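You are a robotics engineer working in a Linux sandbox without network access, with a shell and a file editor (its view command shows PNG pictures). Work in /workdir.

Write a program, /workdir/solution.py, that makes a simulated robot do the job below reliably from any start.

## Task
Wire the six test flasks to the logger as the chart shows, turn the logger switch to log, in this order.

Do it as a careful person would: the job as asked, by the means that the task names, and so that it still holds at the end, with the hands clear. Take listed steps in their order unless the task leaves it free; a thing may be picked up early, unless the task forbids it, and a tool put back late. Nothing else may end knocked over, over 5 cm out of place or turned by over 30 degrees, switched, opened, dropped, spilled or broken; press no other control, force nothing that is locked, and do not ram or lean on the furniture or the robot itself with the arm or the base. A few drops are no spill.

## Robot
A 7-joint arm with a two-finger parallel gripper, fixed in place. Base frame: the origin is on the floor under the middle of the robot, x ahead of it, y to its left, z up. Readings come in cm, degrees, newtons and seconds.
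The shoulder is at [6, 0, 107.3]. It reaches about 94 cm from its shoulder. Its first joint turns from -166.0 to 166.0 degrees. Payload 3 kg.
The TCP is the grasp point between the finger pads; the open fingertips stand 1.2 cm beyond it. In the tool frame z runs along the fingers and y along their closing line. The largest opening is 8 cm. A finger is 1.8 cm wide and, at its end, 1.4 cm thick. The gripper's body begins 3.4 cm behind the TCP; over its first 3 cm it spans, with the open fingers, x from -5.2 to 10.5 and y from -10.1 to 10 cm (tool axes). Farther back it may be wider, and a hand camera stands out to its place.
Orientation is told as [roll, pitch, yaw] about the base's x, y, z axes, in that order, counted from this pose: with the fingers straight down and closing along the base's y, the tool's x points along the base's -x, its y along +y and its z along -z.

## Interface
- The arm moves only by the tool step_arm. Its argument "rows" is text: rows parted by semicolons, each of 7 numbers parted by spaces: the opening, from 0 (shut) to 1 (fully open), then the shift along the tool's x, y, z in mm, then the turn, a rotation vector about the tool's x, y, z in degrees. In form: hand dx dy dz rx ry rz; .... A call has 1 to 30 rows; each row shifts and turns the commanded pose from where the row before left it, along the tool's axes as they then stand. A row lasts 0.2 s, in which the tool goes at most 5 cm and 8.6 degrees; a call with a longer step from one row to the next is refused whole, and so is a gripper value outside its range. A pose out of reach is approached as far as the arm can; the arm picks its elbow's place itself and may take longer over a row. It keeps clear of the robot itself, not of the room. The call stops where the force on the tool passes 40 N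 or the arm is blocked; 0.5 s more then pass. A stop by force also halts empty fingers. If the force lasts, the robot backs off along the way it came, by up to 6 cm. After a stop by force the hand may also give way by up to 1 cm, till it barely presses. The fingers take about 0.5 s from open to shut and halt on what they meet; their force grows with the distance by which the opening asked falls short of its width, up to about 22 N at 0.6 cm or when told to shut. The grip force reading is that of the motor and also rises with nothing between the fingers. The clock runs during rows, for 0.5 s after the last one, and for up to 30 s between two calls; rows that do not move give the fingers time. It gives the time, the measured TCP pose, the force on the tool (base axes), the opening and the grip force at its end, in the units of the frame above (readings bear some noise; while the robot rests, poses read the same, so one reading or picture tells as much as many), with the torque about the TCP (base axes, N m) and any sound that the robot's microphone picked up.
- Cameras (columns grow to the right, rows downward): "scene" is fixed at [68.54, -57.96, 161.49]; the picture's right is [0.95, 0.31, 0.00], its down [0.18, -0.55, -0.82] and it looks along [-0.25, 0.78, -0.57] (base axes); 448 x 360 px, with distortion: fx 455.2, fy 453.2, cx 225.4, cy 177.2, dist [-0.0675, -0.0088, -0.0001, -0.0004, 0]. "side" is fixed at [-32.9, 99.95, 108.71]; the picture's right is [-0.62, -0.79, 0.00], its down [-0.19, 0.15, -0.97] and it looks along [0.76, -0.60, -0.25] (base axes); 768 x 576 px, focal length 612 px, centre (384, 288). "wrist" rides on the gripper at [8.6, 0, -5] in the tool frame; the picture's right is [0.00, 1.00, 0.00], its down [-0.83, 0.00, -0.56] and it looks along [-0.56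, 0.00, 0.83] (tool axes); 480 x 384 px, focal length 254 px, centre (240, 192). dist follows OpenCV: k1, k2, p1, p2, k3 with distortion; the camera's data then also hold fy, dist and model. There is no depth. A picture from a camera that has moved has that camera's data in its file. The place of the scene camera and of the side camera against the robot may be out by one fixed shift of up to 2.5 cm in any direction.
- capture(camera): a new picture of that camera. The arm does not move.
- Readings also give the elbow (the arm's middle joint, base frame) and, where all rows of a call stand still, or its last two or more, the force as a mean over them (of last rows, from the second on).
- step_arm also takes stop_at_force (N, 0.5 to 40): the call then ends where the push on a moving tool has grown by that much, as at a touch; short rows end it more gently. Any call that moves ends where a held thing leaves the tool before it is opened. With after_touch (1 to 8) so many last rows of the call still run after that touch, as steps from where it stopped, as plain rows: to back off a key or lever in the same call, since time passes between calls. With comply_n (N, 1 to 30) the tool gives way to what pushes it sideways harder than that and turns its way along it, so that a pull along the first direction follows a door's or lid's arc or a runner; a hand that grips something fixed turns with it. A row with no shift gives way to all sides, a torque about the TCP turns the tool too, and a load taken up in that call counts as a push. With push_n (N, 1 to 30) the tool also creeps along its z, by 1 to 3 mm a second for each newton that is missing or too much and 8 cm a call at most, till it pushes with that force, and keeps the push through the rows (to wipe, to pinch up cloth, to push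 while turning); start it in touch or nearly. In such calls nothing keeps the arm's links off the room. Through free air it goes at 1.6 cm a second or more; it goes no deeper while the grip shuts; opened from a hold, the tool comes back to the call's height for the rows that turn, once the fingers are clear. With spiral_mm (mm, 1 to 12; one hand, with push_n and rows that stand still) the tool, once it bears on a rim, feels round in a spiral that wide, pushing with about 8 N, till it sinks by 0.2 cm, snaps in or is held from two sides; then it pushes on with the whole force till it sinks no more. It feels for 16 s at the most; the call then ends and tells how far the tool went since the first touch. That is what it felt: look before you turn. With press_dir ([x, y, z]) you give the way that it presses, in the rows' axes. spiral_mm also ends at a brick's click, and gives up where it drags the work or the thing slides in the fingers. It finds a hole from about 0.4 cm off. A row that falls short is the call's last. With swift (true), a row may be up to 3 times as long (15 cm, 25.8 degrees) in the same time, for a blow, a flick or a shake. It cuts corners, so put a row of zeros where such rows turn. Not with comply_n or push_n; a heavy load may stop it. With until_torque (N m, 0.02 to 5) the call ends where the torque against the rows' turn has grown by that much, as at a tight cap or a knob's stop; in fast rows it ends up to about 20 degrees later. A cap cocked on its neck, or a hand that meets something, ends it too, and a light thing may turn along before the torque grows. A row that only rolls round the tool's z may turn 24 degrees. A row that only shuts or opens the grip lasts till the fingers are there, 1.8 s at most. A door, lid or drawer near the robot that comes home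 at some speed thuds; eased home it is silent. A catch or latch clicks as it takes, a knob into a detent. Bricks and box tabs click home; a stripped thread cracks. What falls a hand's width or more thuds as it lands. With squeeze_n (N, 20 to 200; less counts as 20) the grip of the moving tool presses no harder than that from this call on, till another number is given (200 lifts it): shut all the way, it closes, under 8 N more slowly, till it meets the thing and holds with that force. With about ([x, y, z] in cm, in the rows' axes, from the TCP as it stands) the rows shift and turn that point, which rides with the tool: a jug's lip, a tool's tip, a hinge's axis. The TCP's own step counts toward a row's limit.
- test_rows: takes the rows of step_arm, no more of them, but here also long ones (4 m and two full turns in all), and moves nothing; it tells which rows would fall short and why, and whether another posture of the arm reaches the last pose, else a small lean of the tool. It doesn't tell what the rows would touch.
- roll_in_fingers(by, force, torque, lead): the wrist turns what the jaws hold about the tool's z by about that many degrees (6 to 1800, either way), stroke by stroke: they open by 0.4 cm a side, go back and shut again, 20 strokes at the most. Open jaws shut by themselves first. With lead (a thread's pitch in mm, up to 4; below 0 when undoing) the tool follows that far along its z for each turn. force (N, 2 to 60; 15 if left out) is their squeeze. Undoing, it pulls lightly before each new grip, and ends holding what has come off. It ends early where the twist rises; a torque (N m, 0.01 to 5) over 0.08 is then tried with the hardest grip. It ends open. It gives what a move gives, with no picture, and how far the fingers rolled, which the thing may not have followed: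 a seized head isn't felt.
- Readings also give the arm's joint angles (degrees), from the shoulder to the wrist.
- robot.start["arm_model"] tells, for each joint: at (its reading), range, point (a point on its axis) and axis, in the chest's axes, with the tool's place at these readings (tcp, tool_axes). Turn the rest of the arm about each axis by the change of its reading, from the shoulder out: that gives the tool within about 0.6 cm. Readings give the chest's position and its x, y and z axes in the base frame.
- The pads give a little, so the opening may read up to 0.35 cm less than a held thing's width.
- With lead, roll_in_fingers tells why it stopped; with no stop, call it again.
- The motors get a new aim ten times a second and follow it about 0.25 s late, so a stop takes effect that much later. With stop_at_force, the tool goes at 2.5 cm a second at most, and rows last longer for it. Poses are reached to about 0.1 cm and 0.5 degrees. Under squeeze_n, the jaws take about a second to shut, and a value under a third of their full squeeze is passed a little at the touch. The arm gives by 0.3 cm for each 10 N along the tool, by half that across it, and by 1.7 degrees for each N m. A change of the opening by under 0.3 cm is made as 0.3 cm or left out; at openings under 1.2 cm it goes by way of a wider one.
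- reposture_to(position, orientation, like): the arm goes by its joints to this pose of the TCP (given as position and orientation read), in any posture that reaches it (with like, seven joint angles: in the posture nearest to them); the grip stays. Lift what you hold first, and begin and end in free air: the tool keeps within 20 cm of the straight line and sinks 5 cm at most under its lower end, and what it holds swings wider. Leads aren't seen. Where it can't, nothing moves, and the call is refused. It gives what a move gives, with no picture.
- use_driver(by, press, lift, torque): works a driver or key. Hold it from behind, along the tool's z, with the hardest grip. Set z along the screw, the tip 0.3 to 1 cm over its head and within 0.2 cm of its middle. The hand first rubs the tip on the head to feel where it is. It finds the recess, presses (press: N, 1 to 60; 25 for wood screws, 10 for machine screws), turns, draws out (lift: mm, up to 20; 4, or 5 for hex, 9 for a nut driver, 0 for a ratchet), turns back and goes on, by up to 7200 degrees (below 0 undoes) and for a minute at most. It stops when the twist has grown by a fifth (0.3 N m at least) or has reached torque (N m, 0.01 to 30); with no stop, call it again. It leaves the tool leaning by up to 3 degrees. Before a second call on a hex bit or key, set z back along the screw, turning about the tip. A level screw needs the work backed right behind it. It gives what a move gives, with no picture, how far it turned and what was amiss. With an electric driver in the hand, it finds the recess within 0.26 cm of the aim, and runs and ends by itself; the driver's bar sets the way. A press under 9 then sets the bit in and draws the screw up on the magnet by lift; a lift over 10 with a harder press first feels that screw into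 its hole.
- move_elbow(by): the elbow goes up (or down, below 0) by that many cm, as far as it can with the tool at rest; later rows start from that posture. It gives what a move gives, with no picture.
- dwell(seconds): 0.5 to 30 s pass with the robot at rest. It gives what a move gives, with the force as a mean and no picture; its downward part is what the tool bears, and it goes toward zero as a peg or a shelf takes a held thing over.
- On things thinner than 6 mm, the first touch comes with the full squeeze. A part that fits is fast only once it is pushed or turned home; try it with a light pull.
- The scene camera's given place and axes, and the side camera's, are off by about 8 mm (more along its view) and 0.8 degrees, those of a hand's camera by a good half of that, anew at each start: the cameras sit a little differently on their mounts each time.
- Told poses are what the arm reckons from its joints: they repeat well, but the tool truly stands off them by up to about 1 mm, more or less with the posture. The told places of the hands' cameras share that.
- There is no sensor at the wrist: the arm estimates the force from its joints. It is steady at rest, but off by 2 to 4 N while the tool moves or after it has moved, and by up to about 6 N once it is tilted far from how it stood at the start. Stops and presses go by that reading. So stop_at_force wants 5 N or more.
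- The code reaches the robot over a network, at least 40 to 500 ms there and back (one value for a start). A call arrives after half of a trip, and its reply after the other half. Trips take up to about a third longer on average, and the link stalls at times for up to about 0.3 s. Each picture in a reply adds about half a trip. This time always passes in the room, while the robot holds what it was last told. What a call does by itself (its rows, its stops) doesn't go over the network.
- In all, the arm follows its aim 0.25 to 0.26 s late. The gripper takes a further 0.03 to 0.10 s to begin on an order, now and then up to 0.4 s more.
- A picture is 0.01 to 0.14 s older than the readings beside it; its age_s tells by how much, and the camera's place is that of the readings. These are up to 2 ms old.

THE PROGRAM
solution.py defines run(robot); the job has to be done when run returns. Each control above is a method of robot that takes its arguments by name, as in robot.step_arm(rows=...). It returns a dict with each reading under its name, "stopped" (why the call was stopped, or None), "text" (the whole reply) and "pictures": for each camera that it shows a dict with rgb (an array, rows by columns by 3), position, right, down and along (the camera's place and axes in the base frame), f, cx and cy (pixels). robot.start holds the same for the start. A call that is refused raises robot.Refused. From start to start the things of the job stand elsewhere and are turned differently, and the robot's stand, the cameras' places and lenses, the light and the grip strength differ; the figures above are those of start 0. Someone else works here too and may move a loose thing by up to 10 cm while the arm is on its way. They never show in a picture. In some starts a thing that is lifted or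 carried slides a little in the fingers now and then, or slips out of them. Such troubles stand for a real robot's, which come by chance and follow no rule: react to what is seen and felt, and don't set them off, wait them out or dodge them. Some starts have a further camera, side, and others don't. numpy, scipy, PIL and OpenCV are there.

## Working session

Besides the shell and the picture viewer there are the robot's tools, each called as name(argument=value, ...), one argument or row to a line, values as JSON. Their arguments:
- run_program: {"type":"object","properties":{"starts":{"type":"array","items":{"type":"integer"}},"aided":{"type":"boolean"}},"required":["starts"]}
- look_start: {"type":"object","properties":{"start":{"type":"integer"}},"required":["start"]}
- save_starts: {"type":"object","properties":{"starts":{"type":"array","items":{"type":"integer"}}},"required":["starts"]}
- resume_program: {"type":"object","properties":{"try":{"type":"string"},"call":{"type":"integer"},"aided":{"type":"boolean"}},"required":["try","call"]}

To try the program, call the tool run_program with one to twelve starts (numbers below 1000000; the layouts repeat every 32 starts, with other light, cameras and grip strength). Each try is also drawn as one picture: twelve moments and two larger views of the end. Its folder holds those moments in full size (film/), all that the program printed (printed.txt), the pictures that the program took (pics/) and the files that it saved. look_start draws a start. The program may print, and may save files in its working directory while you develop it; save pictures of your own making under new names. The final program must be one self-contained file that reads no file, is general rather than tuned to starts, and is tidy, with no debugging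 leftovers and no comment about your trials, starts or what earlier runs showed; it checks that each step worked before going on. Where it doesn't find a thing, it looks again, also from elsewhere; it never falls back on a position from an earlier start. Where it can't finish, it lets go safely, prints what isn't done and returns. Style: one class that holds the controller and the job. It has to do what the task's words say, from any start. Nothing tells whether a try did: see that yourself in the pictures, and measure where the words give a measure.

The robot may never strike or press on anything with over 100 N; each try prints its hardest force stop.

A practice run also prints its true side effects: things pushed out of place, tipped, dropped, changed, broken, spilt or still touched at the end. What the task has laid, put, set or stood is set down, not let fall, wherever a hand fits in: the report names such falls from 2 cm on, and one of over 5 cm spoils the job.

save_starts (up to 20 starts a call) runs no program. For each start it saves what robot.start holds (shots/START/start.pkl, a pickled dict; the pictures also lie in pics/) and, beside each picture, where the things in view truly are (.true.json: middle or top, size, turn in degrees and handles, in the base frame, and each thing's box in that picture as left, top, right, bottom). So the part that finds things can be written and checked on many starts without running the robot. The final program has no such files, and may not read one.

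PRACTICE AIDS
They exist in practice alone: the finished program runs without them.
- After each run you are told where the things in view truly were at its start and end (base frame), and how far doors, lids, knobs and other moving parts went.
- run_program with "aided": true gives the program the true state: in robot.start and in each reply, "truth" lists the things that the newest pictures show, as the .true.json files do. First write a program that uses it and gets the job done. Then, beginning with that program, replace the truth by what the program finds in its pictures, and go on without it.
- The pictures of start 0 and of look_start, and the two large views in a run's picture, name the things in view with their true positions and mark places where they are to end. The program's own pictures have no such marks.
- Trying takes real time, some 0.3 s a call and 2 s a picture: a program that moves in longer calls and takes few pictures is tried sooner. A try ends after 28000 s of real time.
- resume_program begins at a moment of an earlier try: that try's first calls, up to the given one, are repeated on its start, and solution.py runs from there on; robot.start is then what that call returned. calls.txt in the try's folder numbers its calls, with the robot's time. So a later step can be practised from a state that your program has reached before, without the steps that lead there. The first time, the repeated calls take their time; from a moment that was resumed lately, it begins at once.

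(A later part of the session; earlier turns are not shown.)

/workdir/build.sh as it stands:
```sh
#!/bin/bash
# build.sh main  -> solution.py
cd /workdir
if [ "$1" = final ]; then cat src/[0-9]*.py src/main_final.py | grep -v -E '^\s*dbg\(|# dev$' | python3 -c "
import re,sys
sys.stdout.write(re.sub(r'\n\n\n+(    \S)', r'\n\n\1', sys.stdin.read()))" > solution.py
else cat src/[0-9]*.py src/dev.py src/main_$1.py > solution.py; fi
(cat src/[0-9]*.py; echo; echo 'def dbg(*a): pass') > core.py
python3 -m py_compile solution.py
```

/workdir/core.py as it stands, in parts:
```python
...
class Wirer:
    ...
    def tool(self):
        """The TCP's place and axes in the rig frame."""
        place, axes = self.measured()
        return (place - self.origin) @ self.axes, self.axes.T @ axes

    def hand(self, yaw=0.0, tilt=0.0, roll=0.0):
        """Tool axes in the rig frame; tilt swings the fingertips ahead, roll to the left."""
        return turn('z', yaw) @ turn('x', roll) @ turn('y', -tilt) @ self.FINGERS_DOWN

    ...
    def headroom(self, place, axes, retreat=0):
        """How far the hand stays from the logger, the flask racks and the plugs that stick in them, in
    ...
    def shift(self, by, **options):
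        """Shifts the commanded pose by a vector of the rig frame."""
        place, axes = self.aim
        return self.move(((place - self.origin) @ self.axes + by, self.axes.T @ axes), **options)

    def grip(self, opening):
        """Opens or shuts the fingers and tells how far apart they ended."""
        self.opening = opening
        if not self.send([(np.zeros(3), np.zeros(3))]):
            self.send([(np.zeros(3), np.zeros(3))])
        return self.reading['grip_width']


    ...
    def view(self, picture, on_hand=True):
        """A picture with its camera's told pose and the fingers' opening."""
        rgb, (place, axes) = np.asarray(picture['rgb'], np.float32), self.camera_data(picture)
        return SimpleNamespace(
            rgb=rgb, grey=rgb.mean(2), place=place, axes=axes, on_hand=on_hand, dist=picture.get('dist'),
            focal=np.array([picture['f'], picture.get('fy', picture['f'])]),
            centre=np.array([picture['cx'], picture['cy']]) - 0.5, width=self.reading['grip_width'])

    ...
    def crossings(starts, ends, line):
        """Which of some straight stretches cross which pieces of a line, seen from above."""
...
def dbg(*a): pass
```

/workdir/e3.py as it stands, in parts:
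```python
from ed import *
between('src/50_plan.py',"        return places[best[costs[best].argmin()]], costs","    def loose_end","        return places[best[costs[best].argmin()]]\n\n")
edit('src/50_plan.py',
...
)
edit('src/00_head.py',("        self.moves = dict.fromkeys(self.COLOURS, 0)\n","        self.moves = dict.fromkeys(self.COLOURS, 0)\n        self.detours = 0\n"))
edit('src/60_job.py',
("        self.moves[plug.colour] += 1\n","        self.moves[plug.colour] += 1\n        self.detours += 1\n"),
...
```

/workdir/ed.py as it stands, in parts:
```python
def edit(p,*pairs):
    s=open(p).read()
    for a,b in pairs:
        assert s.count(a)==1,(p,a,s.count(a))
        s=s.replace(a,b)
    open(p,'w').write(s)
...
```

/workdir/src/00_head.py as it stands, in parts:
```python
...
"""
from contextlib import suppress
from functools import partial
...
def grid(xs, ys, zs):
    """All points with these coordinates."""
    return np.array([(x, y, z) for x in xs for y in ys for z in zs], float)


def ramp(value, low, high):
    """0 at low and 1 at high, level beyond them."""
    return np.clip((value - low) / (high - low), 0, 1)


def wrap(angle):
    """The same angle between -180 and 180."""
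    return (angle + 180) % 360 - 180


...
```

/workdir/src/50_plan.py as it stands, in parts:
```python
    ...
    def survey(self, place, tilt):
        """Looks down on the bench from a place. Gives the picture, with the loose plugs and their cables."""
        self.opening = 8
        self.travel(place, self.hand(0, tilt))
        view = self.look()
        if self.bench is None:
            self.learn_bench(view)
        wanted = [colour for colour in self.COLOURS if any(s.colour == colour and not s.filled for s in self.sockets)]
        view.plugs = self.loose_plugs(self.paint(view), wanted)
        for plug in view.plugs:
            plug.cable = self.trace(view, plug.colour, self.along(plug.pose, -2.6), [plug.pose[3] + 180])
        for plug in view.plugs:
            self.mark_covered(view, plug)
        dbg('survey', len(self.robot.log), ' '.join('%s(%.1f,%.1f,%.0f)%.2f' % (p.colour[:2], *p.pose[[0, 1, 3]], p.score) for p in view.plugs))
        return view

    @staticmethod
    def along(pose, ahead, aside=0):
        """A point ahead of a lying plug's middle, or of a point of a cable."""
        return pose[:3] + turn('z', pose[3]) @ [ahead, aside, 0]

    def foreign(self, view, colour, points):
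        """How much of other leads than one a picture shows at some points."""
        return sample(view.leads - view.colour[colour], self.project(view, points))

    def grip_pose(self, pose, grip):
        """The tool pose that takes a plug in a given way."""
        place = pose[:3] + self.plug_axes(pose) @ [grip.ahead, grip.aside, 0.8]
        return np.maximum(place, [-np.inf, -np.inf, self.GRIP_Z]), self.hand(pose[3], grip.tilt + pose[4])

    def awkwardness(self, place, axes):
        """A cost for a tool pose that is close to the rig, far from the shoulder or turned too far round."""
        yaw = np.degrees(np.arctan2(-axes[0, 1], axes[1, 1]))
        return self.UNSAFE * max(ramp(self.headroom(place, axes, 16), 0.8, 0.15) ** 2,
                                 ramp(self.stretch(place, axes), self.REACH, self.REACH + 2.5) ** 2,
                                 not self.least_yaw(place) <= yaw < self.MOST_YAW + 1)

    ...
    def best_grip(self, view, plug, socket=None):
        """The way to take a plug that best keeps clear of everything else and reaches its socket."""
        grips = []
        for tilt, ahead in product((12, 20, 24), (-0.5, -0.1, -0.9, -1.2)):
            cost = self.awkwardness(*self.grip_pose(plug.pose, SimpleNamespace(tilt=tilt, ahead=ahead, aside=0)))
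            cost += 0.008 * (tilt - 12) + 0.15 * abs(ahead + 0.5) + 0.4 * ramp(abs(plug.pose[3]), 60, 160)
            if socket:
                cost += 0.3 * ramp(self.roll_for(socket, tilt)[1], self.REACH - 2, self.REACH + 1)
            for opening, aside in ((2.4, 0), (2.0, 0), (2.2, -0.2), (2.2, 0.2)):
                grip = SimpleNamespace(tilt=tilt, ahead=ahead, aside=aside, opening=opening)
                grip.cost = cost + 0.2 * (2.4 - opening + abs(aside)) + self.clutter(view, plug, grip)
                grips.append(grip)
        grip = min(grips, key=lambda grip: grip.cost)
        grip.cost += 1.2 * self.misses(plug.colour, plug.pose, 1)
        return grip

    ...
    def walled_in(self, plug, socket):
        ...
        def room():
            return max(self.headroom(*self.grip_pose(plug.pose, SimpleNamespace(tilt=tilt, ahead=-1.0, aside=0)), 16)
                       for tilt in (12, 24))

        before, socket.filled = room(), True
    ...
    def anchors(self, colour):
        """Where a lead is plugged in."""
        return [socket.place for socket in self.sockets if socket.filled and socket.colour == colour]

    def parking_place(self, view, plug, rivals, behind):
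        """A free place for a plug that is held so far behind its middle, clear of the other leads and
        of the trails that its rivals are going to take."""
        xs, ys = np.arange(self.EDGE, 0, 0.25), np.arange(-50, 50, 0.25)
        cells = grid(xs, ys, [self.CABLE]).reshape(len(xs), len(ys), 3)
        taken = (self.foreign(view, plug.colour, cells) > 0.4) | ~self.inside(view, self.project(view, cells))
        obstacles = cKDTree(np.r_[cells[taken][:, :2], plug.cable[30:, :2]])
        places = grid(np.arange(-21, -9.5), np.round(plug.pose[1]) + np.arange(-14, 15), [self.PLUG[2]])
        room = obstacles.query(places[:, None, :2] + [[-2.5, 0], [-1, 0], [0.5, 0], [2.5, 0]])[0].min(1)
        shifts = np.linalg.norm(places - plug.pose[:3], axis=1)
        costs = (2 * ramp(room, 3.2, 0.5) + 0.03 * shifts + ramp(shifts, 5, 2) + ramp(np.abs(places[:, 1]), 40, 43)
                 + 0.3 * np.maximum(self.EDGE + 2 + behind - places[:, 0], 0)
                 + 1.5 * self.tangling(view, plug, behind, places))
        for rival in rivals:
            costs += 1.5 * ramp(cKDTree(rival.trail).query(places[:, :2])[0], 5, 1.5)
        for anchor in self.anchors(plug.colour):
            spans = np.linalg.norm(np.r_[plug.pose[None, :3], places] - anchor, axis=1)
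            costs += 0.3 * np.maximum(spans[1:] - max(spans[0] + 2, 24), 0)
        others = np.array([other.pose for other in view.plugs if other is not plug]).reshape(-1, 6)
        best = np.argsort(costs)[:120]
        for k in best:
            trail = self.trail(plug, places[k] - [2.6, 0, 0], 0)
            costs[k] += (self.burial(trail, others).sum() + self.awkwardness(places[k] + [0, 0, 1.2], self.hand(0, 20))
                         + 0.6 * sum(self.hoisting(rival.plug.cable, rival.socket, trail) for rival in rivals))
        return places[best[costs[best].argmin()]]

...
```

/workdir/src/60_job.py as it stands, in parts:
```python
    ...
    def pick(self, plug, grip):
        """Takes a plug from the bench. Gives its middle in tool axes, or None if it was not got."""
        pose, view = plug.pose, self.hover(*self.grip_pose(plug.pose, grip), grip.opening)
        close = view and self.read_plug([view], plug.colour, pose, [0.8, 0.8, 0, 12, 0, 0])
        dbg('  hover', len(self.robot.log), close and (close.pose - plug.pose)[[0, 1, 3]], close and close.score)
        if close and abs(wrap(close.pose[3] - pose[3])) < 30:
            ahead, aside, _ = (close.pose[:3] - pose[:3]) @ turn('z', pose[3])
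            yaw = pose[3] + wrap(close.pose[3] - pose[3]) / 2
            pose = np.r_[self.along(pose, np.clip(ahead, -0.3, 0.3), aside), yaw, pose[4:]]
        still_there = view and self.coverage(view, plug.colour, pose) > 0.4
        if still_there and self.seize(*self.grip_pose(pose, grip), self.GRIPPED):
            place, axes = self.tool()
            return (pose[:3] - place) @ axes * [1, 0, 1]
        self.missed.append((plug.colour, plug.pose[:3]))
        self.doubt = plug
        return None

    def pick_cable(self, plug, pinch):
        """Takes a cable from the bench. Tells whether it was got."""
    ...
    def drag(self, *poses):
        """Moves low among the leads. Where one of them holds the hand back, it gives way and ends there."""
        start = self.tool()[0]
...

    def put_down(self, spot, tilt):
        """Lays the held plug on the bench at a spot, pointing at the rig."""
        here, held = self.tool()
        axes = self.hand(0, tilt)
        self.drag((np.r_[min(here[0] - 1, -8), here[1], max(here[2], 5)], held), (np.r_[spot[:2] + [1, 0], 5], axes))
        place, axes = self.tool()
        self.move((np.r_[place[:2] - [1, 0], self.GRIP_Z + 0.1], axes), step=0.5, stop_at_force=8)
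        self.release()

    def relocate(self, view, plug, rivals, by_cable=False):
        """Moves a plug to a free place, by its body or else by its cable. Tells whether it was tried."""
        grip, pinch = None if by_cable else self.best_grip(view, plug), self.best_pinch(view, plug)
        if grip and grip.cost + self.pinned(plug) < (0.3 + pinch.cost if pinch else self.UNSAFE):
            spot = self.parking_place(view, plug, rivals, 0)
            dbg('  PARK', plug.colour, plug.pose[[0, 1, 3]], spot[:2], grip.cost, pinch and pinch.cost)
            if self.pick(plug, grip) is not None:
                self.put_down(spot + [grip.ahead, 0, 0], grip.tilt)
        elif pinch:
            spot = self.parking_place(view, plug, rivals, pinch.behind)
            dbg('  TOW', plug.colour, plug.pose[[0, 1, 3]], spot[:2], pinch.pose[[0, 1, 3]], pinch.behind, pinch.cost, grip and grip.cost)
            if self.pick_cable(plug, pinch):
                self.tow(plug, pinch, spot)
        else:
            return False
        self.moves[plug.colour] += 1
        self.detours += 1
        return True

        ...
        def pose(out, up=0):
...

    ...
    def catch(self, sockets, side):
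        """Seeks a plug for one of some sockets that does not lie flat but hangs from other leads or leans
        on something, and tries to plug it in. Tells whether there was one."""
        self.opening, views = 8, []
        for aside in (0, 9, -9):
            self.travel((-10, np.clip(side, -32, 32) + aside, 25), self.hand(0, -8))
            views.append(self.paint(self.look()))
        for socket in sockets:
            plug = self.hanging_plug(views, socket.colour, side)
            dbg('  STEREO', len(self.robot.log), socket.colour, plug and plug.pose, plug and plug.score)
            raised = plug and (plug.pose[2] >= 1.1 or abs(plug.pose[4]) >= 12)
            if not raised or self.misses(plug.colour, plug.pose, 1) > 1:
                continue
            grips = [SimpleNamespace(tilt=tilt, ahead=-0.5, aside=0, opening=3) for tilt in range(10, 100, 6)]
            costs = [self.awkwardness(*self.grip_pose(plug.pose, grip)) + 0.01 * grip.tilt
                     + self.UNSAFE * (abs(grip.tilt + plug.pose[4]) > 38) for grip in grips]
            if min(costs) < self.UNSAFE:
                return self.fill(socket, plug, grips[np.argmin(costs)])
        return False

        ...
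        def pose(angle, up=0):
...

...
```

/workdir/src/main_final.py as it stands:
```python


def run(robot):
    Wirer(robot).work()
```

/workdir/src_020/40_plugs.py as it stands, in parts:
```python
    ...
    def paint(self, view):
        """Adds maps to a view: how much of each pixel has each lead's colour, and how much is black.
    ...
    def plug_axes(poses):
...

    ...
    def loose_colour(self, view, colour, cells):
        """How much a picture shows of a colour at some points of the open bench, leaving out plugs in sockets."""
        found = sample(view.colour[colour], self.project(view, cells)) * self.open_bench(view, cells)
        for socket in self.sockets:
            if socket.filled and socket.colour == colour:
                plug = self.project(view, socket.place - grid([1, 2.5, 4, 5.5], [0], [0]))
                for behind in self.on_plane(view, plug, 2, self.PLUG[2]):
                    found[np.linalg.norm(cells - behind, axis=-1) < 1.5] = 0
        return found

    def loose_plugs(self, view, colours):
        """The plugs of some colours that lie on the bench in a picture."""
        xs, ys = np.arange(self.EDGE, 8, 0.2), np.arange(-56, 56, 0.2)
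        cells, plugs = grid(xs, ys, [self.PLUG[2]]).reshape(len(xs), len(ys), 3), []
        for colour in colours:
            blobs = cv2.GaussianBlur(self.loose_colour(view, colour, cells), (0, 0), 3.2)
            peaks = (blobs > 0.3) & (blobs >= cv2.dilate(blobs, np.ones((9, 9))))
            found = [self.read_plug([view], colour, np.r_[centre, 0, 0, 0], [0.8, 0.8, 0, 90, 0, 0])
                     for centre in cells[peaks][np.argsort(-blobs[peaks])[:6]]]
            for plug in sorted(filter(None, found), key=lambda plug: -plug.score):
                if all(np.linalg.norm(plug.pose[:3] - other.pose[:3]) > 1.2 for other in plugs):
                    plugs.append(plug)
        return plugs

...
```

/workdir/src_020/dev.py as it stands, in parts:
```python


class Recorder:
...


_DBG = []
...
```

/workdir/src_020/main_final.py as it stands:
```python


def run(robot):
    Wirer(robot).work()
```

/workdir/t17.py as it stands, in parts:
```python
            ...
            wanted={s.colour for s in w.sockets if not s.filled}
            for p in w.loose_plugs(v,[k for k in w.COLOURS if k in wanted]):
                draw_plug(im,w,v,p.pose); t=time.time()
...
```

View /workdir/m.png

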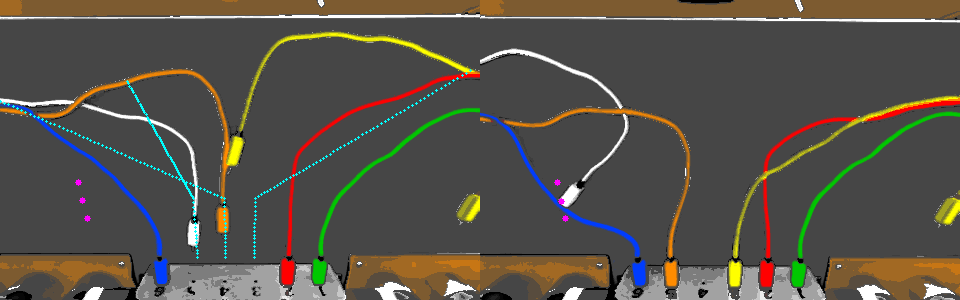

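```bash
cd /workdir && cat > e4.py <<'EOF'
from ed import *
edit('src/50_plan.py',
('''    def grip_pose(self, pose, grip):
''','''    @staticmethod
    def way(tilt, ahead, aside=0, opening=2.4, flipped=False):
        """A way to take a plug: the hand's tilt, where the TCP is from the plug's middle, how far the
        fingers open, and whether the hand faces the plug's tail."""
        return SimpleNamespace(tilt=tilt, ahead=ahead, aside=aside, opening=opening, flipped=flipped)

    def grip_pose(self, pose, grip):
'''),
("""        return np.maximum(place, [-np.inf, -np.inf, self.GRIP_Z]), self.hand(pose[3], grip.tilt + pose[4])
""","""        place[2] = max(place[2], self.GRIP_Z)
        return place, self.hand(pose[3] + 180 * grip.flipped, grip.tilt + pose[4])
"""),
("""        for tilt, ahead in product((12, 20, 24), (-0.5, -0.1, -0.9, -1.2)):
            cost = self.awkwardness(*self.grip_pose(plug.pose, SimpleNamespace(tilt=tilt, ahead=ahead, aside=0)))
            cost += 0.008 * (tilt - 12) + 0.15 * abs(ahead + 0.5) + 0.4 * ramp(abs(plug.pose[3]), 60, 160)
""","""        for tilt, ahead, flipped in product((12, 20, 24), (-0.5, -0.1, -0.9, -1.2), {False, socket is None}):
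            cost = self.awkwardness(*self.grip_pose(plug.pose, self.way(tilt, ahead, flipped=flipped)))
            cost += 0.008 * (tilt - 12) + 0.15 * abs(ahead + 0.5)
            cost += 0.4 * max(ramp(abs(plug.pose[3]), 60, 160), flipped)
"""),
("grip = SimpleNamespace(tilt=tilt, ahead=ahead, aside=aside, opening=opening)","grip = self.way(tilt, ahead, aside, opening, flipped)"),
('''reaches its socket."""
        grips''','''reaches its socket. One
        that is only to be moved may be taken from either end."""
        grips'''),
("""            return max(self.headroom(*self.grip_pose(plug.pose, SimpleNamespace(tilt=tilt, ahead=-1.0, aside=0)), 16)
                       for tilt in (12, 24))
""","""            return max(self.headroom(*self.grip_pose(plug.pose, self.way(tilt, -1.0)), 16) for tilt in (12, 24))
"""),
('''    def parking_place(self, view, plug, rivals, behind):
        """A free place for a plug that is held so far behind its middle, clear of the other leads and
        of the trails that its rivals are going to take."""
''','''    def parking_place(self, view, plug, rivals, behind=0, farthest=-10):
        """A free place for a plug that is held so far behind its middle, clear of the other leads and
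        of the trails that its rivals are going to take, and not beyond a lead that hangs from a socket."""
'''),
("places = grid(np.arange(-21, -9.5),","places = grid(range(-21, farthest + 1),"),
("""        for anchor in self.anchors(plug.colour):
            spans = np.linalg.norm(np.r_[plug""","""        for socket in self.sockets:
            if socket.filled and socket.colour != plug.colour:
                hanging = socket.place - grid([0, 10 + socket.place[2] / 2], [0], [0])
                costs += 0.1 * socket.place[2] * self.crossings(plug.pose[:3], places, hanging)[:, 0]
        for anchor in self.anchors(plug.colour):
            spans = np.linalg.norm(np.r_[plug"""),
("""        wanted = [colour for colour in self.COLOURS if any(s.colour == colour and not s.filled for s in self.sockets)]
        view.plugs = self.loose_plugs(self.paint(view), wanted)
""","""        view.plugs = self.loose_plugs(self.paint(view))
"""),
)
edit('src/40_plugs.py',
('''    def loose_plugs(self, view, colours):
        """The plugs of some colours that lie on the bench in a picture."""
''','''    def loose_plugs(self, view):
        """The plugs that lie on the bench in a picture: of each colour, no more than there are empty sockets."""
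'''),
("""        for colour in colours:
            blobs""","""        for colour, count in Counter(socket.colour for socket in self.sockets if not socket.filled).items():
            blobs"""),
("""                if all(np.linalg.norm(plug.pose[:3] - other.pose[:3]) > 1.2 for other in plugs):
                    plugs.append(plug)
""","""                if count and all(np.linalg.norm(plug.pose[:3] - other.pose[:3]) > 1.2 for other in plugs):
                    plugs.append(plug)
                    count -= 1
"""))
edit('src/00_head.py',("from contextlib","from collections import Counter\nfrom contextlib"))
edit('src/60_job.py',
('''        """Takes a plug from the bench. Gives its middle in tool axes, or None if it was not got."""
''','''        """Takes a plug from the bench, drawing it back first if another lead is at its pin. Gives its
        middle in tool axes, or None if it was not got."""
'''),
("""            place, axes = self.tool()
            return (pose[:3] - place) @ axes * [1, 0, 1]
""","""            place, axes = self.tool()
            pin = pose[:3] + grid([1.8, 2.3, 2.8, 3.3], [-0.4, 0, 0.4], [0.4]) @ self.plug_axes(pose).T
            if self.foreign(view, plug.colour, pin).max() > 0.6:
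                dbg('  DRAW', len(self.robot.log))
                self.shift(self.along(pose, -2.5) - pose[:3] + [0, 0, 0.3], step=0.8)
            return (pose[:3] - place) @ axes * [1, 0, 1]
"""),
('''    def put_down(self, spot, tilt):
        """Lays the held plug on the bench at a spot, pointing at the rig."""
        here, held = self.tool()
        axes = self.hand(0, tilt)
        self.drag((np.r_[min(here[0] - 1, -8), here[1], max(here[2], 5)], held), (np.r_[spot[:2] + [1, 0], 5], axes))
''','''    def put_down(self, spot, tilt, yaw=0):
        """Lays the held plug on the bench at a spot. A hand that is to turn round does so far from the rig."""
        here, held = self.tool()
        self.drag((np.r_[min(here[0] - 1, -17 if yaw else -8), here[1], max(here[2], 7)], held),
                  (np.r_[spot[:2] + [1, 0], 7], self.hand(yaw, tilt)))
'''),
("""            spot = self.parking_place(view, plug, rivals, 0)
""","""            spot = self.parking_place(view, plug, rivals, farthest=-18 if grip.flipped else -10)
            yaw = min(wrap(plug.pose[3] + 180) + 150, self.MOST_YAW) if grip.flipped else 0
"""),
("grip.cost, pinch and pinch.cost)","grip.cost, pinch and pinch.cost, 'FLIPPED' * grip.flipped)"),
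("self.put_down(spot + [grip.ahead, 0, 0], grip.tilt)","self.put_down(spot + [grip.ahead, 0, 0], grip.tilt, yaw)"),
("grips = [SimpleNamespace(tilt=tilt, ahead=-0.5, aside=0, opening=3) for tilt in range(10, 100, 6)]","grips = [self.way(tilt, -0.5, opening=3) for tilt in range(10, 100, 6)]"),
)
EOF
python3 e4.py && ./build.sh job && cat mkresume.py src/main_resume.py src/main_fault.py
```

```text
# mkresume.py run call [empty socket names...] : builds a solution.py that resumes at a survey's capture call
from t17 import *
import os
run,call=sys.argv[1],int(sys.argv[2])
w,out=state(run); at(w,out,call)
for s in w.sockets:
    if s.name in sys.argv[3:]: s.filled=False
open('src/main_resume.py','w').write(f'''
def run(robot):
    rec = Recorder(robot)
    try:
        w = Wirer(rec)
        w.origin, w.axes, w.mount, w.bench = (np.array(v) for v in {[x.tolist() for x in (w.origin,w.axes,w.mount,w.bench)]})
        w.find_rig = lambda: [0, [0]]
        w.read_chart = lambda v: [SimpleNamespace(colour=c, name=n, place=np.array(p), filled=f, tries=0) for c, n, p, f in {[(s.colour,s.name,s.place.tolist(),s.filled) for s in w.sockets]}]
        w.work()
    finally:
        rec.save()
''')
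os.system('./build.sh resume'); print([s.name for s in w.sockets if not s.filled])

def run(robot):
    rec = Recorder(robot)
    try:
        w = Wirer(rec)
        w.origin, w.axes, w.mount, w.bench = (np.array(v) for v in [[59.94656478308745, 4.9885202348047875, 72.85868036804457], [[0.9999998307332962, 0.0005818362129915385, 0.0], [-0.0005818362129915385, 0.9999998307332962, -0.0], [-0.0, 0.0, 1.0]], [-0.3199610442679621, -0.06813372321085853, 0.04208287001515924, -0.03261980196964213, 0.351322997141147, 0.06945507432481259], [79.11502075195312, 98.30245208740234, 113.61268615722656]])
        w.find_rig = lambda: [0, [0]]
        w.read_chart = lambda v: [SimpleNamespace(colour=c, name=n, place=np.array(p), filled=f, tries=0) for c, n, p, f in [('red', 'channel 2', [0.0, 6.0, 4.0], True), ('red', 'flask A', [-0.05, 37.0, 15.0], True), ('yellow', 'channel 3', [0.0, 2.0, 4.0], True), ('yellow', 'flask B', [-0.05, 28.5, 15.0], True), ('green', 'channel 1', [0.0, 10.0, 4.0], True), ('green', 'flask C', [-0.05, 20.0, 15.0], True), ('blue', 'channel 6', [0.0, -10.0, 4.0], True), ('blue', 'flask D', [-0.05, -20.0, 15.0], True), ('white', 'channel 4', [0.0, -2.0, 4.0], True), ('white', 'flask E', [-0.05, -28.5, 15.0], True), ('orange', 'channel 5', [0.0, -6.0, 4.0], True), ('orange', 'flask F', [-0.05, -37.0, 15.0], False)]]
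        w.work()
    finally:
        rec.save()


class Faulty(Wirer):
    """Development only: lets some plugs fall on their way and aims some beside their holes."""
    count = 0

    def plug_in(self, socket, held, tilt):
        self.count += 1
        self.fault = {2: 'early', 5: 'late', 7: 'miss', 9: 'late', 12: 'early', 15: 'miss'}.get(self.count)
        dbg('  FAULT', self.fault) if self.fault else None
        if self.fault == 'early':
            place, axes = self.tool()
            self.move((place - 4 * axes[:, 2], axes))
            self.grip(3); self.grip(0)
        try:
            return super().plug_in(socket, held, tilt)
        finally:
            self.fault = None

    def fit_held(self, view, pose):
        seen = super().fit_held(view, pose)
        if self.fault == 'late':
            self.grip(3); self.grip(0); self.fault = None
        if self.fault == 'miss':
            self.fault = None
            return seen + [0, 0, 0.7, 0, 0, 0]
        return seen


def run(robot):
    rec = Recorder(robot)
    try:
        Faulty(rec).work()
    finally:
        rec.save()
```

```bash
cd /workdir && sed -i 's/w.loose_plugs(v,\[k for k in w.COLOURS if k in wanted\])/w.loose_plugs(v)/' t17.py && python3 mkresume.py 021_start133 185
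```

```text
['flask D', 'flask E', 'flask F']
```

resume_program(
  try="021_start133",
  call=184,
)

```text
start 133: the program crashed; ended at 315 s after 0 calls; force stops 0; side effects: none; picture: runs/022_start133/film.png
truly, at the start (base frame, cm): red lead middle [16.9, 58.0, 73.4]; red plug middle [14.7, 82.6, 73.6], turned -49.0 degrees; red plug middle [40.1, 52.5, 73.6], turned -50.0 degrees; yellow lead middle [20.5, 52.0, 73.2]; yellow plug middle [22.4, 71.1, 73.6], turned -59.0 degrees; yellow plug middle [38.4, 44.5, 73.6], turned -62.0 degrees; green lead middle [17.1, 55.0, 73.5]; green plug middle [15.1, 69.5, 73.6], turned -42.0 degrees; green plug middle [30.5, 52.8, 73.6], turned -42.0 degrees; blue lead middle [48.2, 24.5, 73.5]; blue plug middle [62.0, 21.9, 73.7], turned -47.0 degrees; blue plug middle [46.8, 38.8, 73.7], turned -46.0 degrees; white lead middle [50.9, 29.2, 73.2]; white plug middle [69.5, 24.1, 73.6], turned -52.0 degrees; white plug middle [50.2, 48.4, 73.6], turned -52.0 degrees; orange lead middle [49.2, 25.7, 73.3]
truly, at the end (base frame, cm): red lead middle [23.1, 64.5, 76.5]; red plug middle [22.2, 81.6, 88.0], turned -45.0 degrees; red plug middle [44.1, 59.7, 77.0], turned -45.0 degrees; yellow lead middle [29.3, 59.2, 77.8]; yellow plug middle [28.2, 75.6, 88.0], turned -45.0 degrees; yellow plug middle [46.9, 56.9, 77.0], turned -45.0 degrees; green lead middle [30.5, 60.0, 80.2]; green plug middle [34.2, 69.6, 88.0], turned -45.0 degrees; green plug middle [41.3, 62.5, 77.0], turned -45.0 degrees; blue lead middle [52.8, 47.8, 78.0]; blue plug middle [55.5, 35.0, 74.4], turned -56.0 degrees; blue plug middle [55.4, 48.4, 77.0], turned -47.0 degrees; white lead middle [51.3, 32.7, 73.8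]; white plug middle [69.5, 24.2, 73.6], turned -59.0 degrees; white plug middle [49.6, 53.8, 77.0], turned -45.0 degrees; orange lead middle [52.9, 33.0, 73.8]
Traceback (most recent call last):
  File "solution.py", line 1445, in run
    w = Wirer(rec)
  File "solution.py", line 104, in __init__
    place, axes = self.camera_data(robot.start['pictures']['wrist'])
                                   ~~~~~~~~~~~~~~~~~~~~~~~^^^^^^^^^
KeyError: 'wrist'
```

resume_program(
  try="021_start133",
  call=185,
)

```text
start 133: the program ran to its end; ended at 697 s after 215 calls; force stops 0; side effects: none; picture: runs/023_start133/film.png
truly, at the start (base frame, cm): red lead middle [16.9, 58.0, 73.4]; red plug middle [14.7, 82.6, 73.6], turned -49.0 degrees; red plug middle [40.1, 52.5, 73.6], turned -50.0 degrees; yellow lead middle [20.5, 52.0, 73.2]; yellow plug middle [22.4, 71.1, 73.6], turned -59.0 degrees; yellow plug middle [38.4, 44.5, 73.6], turned -62.0 degrees; green lead middle [17.1, 55.0, 73.5]; green plug middle [15.1, 69.5, 73.6], turned -42.0 degrees; green plug middle [30.5, 52.8, 73.6], turned -42.0 degrees; blue lead middle [48.2, 24.5, 73.5]; blue plug middle [62.0, 21.9, 73.7], turned -47.0 degrees; blue plug middle [46.8, 38.8, 73.7], turned -46.0 degrees; white lead middle [50.9, 29.2, 73.2]; white plug middle [69.5, 24.1, 73.6], turned -52.0 degrees; white plug middle [50.2, 48.4, 73.6], turned -52.0 degrees; orange lead middle [49.2, 25.7, 73.3]
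truly, at the end (base frame, cm): red lead middle [23.1, 64.5, 76.5]; red plug middle [22.2, 81.6, 88.0], turned -45.0 degrees; red plug middle [44.1, 59.7, 77.0], turned -45.0 degrees; yellow lead middle [29.3, 59.2, 77.8]; yellow plug middle [28.2, 75.6, 88.0], turned -45.0 degrees; yellow plug middle [46.9, 56.9, 77.0], turned -45.0 degrees; green lead middle [30.5, 60.0, 80.2]; green plug middle [34.2, 69.6, 88.0], turned -45.0 degrees; green plug middle [41.3, 62.5, 77.0], turned -45.0 degrees; blue lead middle [53.3, 46.0, 81.3]; blue plug middle [62.5, 41.2, 88.0], turned -45.0 degrees; blue plug middle [55.4, 48.4, 77.0], turned -45.0 degrees; white lead middle [53.7, 36.5, 77.5]; white plug middle [49.8, 54.0, 77.0], turned -45.0 degrees; white plug middle [68.5, 35.3, 88.0], turned -45.0 degrees; orange lead middle [55.7, 32.8, 76.0]
All six flasks are wired and the logger is switched to LOG.
```

```bash
cd /workdir && grep -E '^survey|^--|TOW|PARK|SNAG|BAD|UNSEEN|STEREO|stop #.*limit|LOST|ASKEW|DRAW|RESEAT|EMPTY|RESULT' runs/023_start133/dbg.txt | cut -c1-120 | sed 's/  */ /g' | head -60
```

```text
survey 2 bl(-10.4,-19.1,-148)0.58 wh(-8.7,-37.1,-13)0.63 or(-7.9,-42.0,-22)0.78
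 PARK blue [ -10.36 -19.1 -148.08] [-21. -11.] 0.57 None FLIPPED
 BAD GRIP 1.63 0.05
 STEREO 15 blue [ -10.52 -19.18 1.62 -150.25 -28.85 0. ] 0.74
survey 17 bl(-10.1,-18.9,25)0.52 wh(-8.7,-37.1,-14)0.55 or(-7.9,-42.0,-22)0.77
 PARK blue [-10.12 -18.93 25.14] [-10. -9.] 1.4 None 
 BAD GRIP 1.73 0.04
 STEREO 30 blue [ -10.66 -18.94 1.58 -154.12 -27.51 0. ] 0.74
survey 32 bl(-10.3,-18.7,22)0.52 wh(-8.7,-37.1,-13)0.61 or(-7.9,-41.9,-21)0.76
-- orange flask F try 0 {'tilt': 12.0, 'ahead': -0.5, 'aside': 0.0, 'opening': 2.4, 'flipped': 0.0, 'cost': 0.01}
survey 48 bl(-14.2,-16.3,-144)0.73 wh(-8.7,-37.1,-15)0.57
 TOW blue [ -14.21 -16.28 -144.38] [-10. -10.] [-10.33 -13.01 41.62] 5.1 0.11 0.57
 BAD GRIP 1.56 0.37
 STEREO 60 blue [ -12.96 -16.18 0.7 -174.69 6.82 0. ] 0.72
survey 62 bl(-12.9,-16.2,-177)0.71 wh(-8.7,-37.1,-14)0.63
 TOW blue [ -12.95 -16.19 -176.87] [-10. -10.] [ -8.41 -15.58 16.63] 4.6 0.08 0.4
survey 73 bl(-11.6,-11.1,-21)0.69 wh(-6.5,-1.5,9)0.79
-- blue flask D try 0 {'tilt': 12.0, 'ahead': -0.5, 'aside': 0.0, 'opening': 2.4, 'flipped': 0.0, 'cost': 0.0}
survey 90 wh(-6.5,-1.5,8)0.79
-- white flask E try 0 {'tilt': 12.0, 'ahead': -0.5, 'aside': 0.2, 'opening': 2.2, 'flipped': 0.0, 'cost': 0.21}
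inspect 107 EMPTY channel 4
inspect 110 EMPTY channel 4
inspect 113 EMPTY channel 4
inspect 116 EMPTY channel 4
RESULT ['channel 4'] tries 3 moves 4
survey 124 
 STEREO 130 white None None
survey 132 wh(-8.7,-37.1,-15)0.60
-- white channel 4 try 0 {'tilt': 12.0, 'ahead': -0.5, 'aside': 0.0, 'opening': 2.4, 'flipped': 0.0, 'cost': 0.1}
 DRAW 138
survey 167 
 STEREO 173 white None None
survey 175 wh(-9.3,-37.5,-4)0.58
-- white channel 4 try 1 {'tilt': 12.0, 'ahead': -0.5, 'aside': 0.0, 'opening': 2.4, 'flipped': 0.0, 'cost': 0.29}
inspect 192 EMPTY channel 4 channel 5
inspect 195 EMPTY channel 5
RESULT [] tries 5 moves 4
```

```bash
cd /workdir && ./build.sh job
```

```text
(no output)
```

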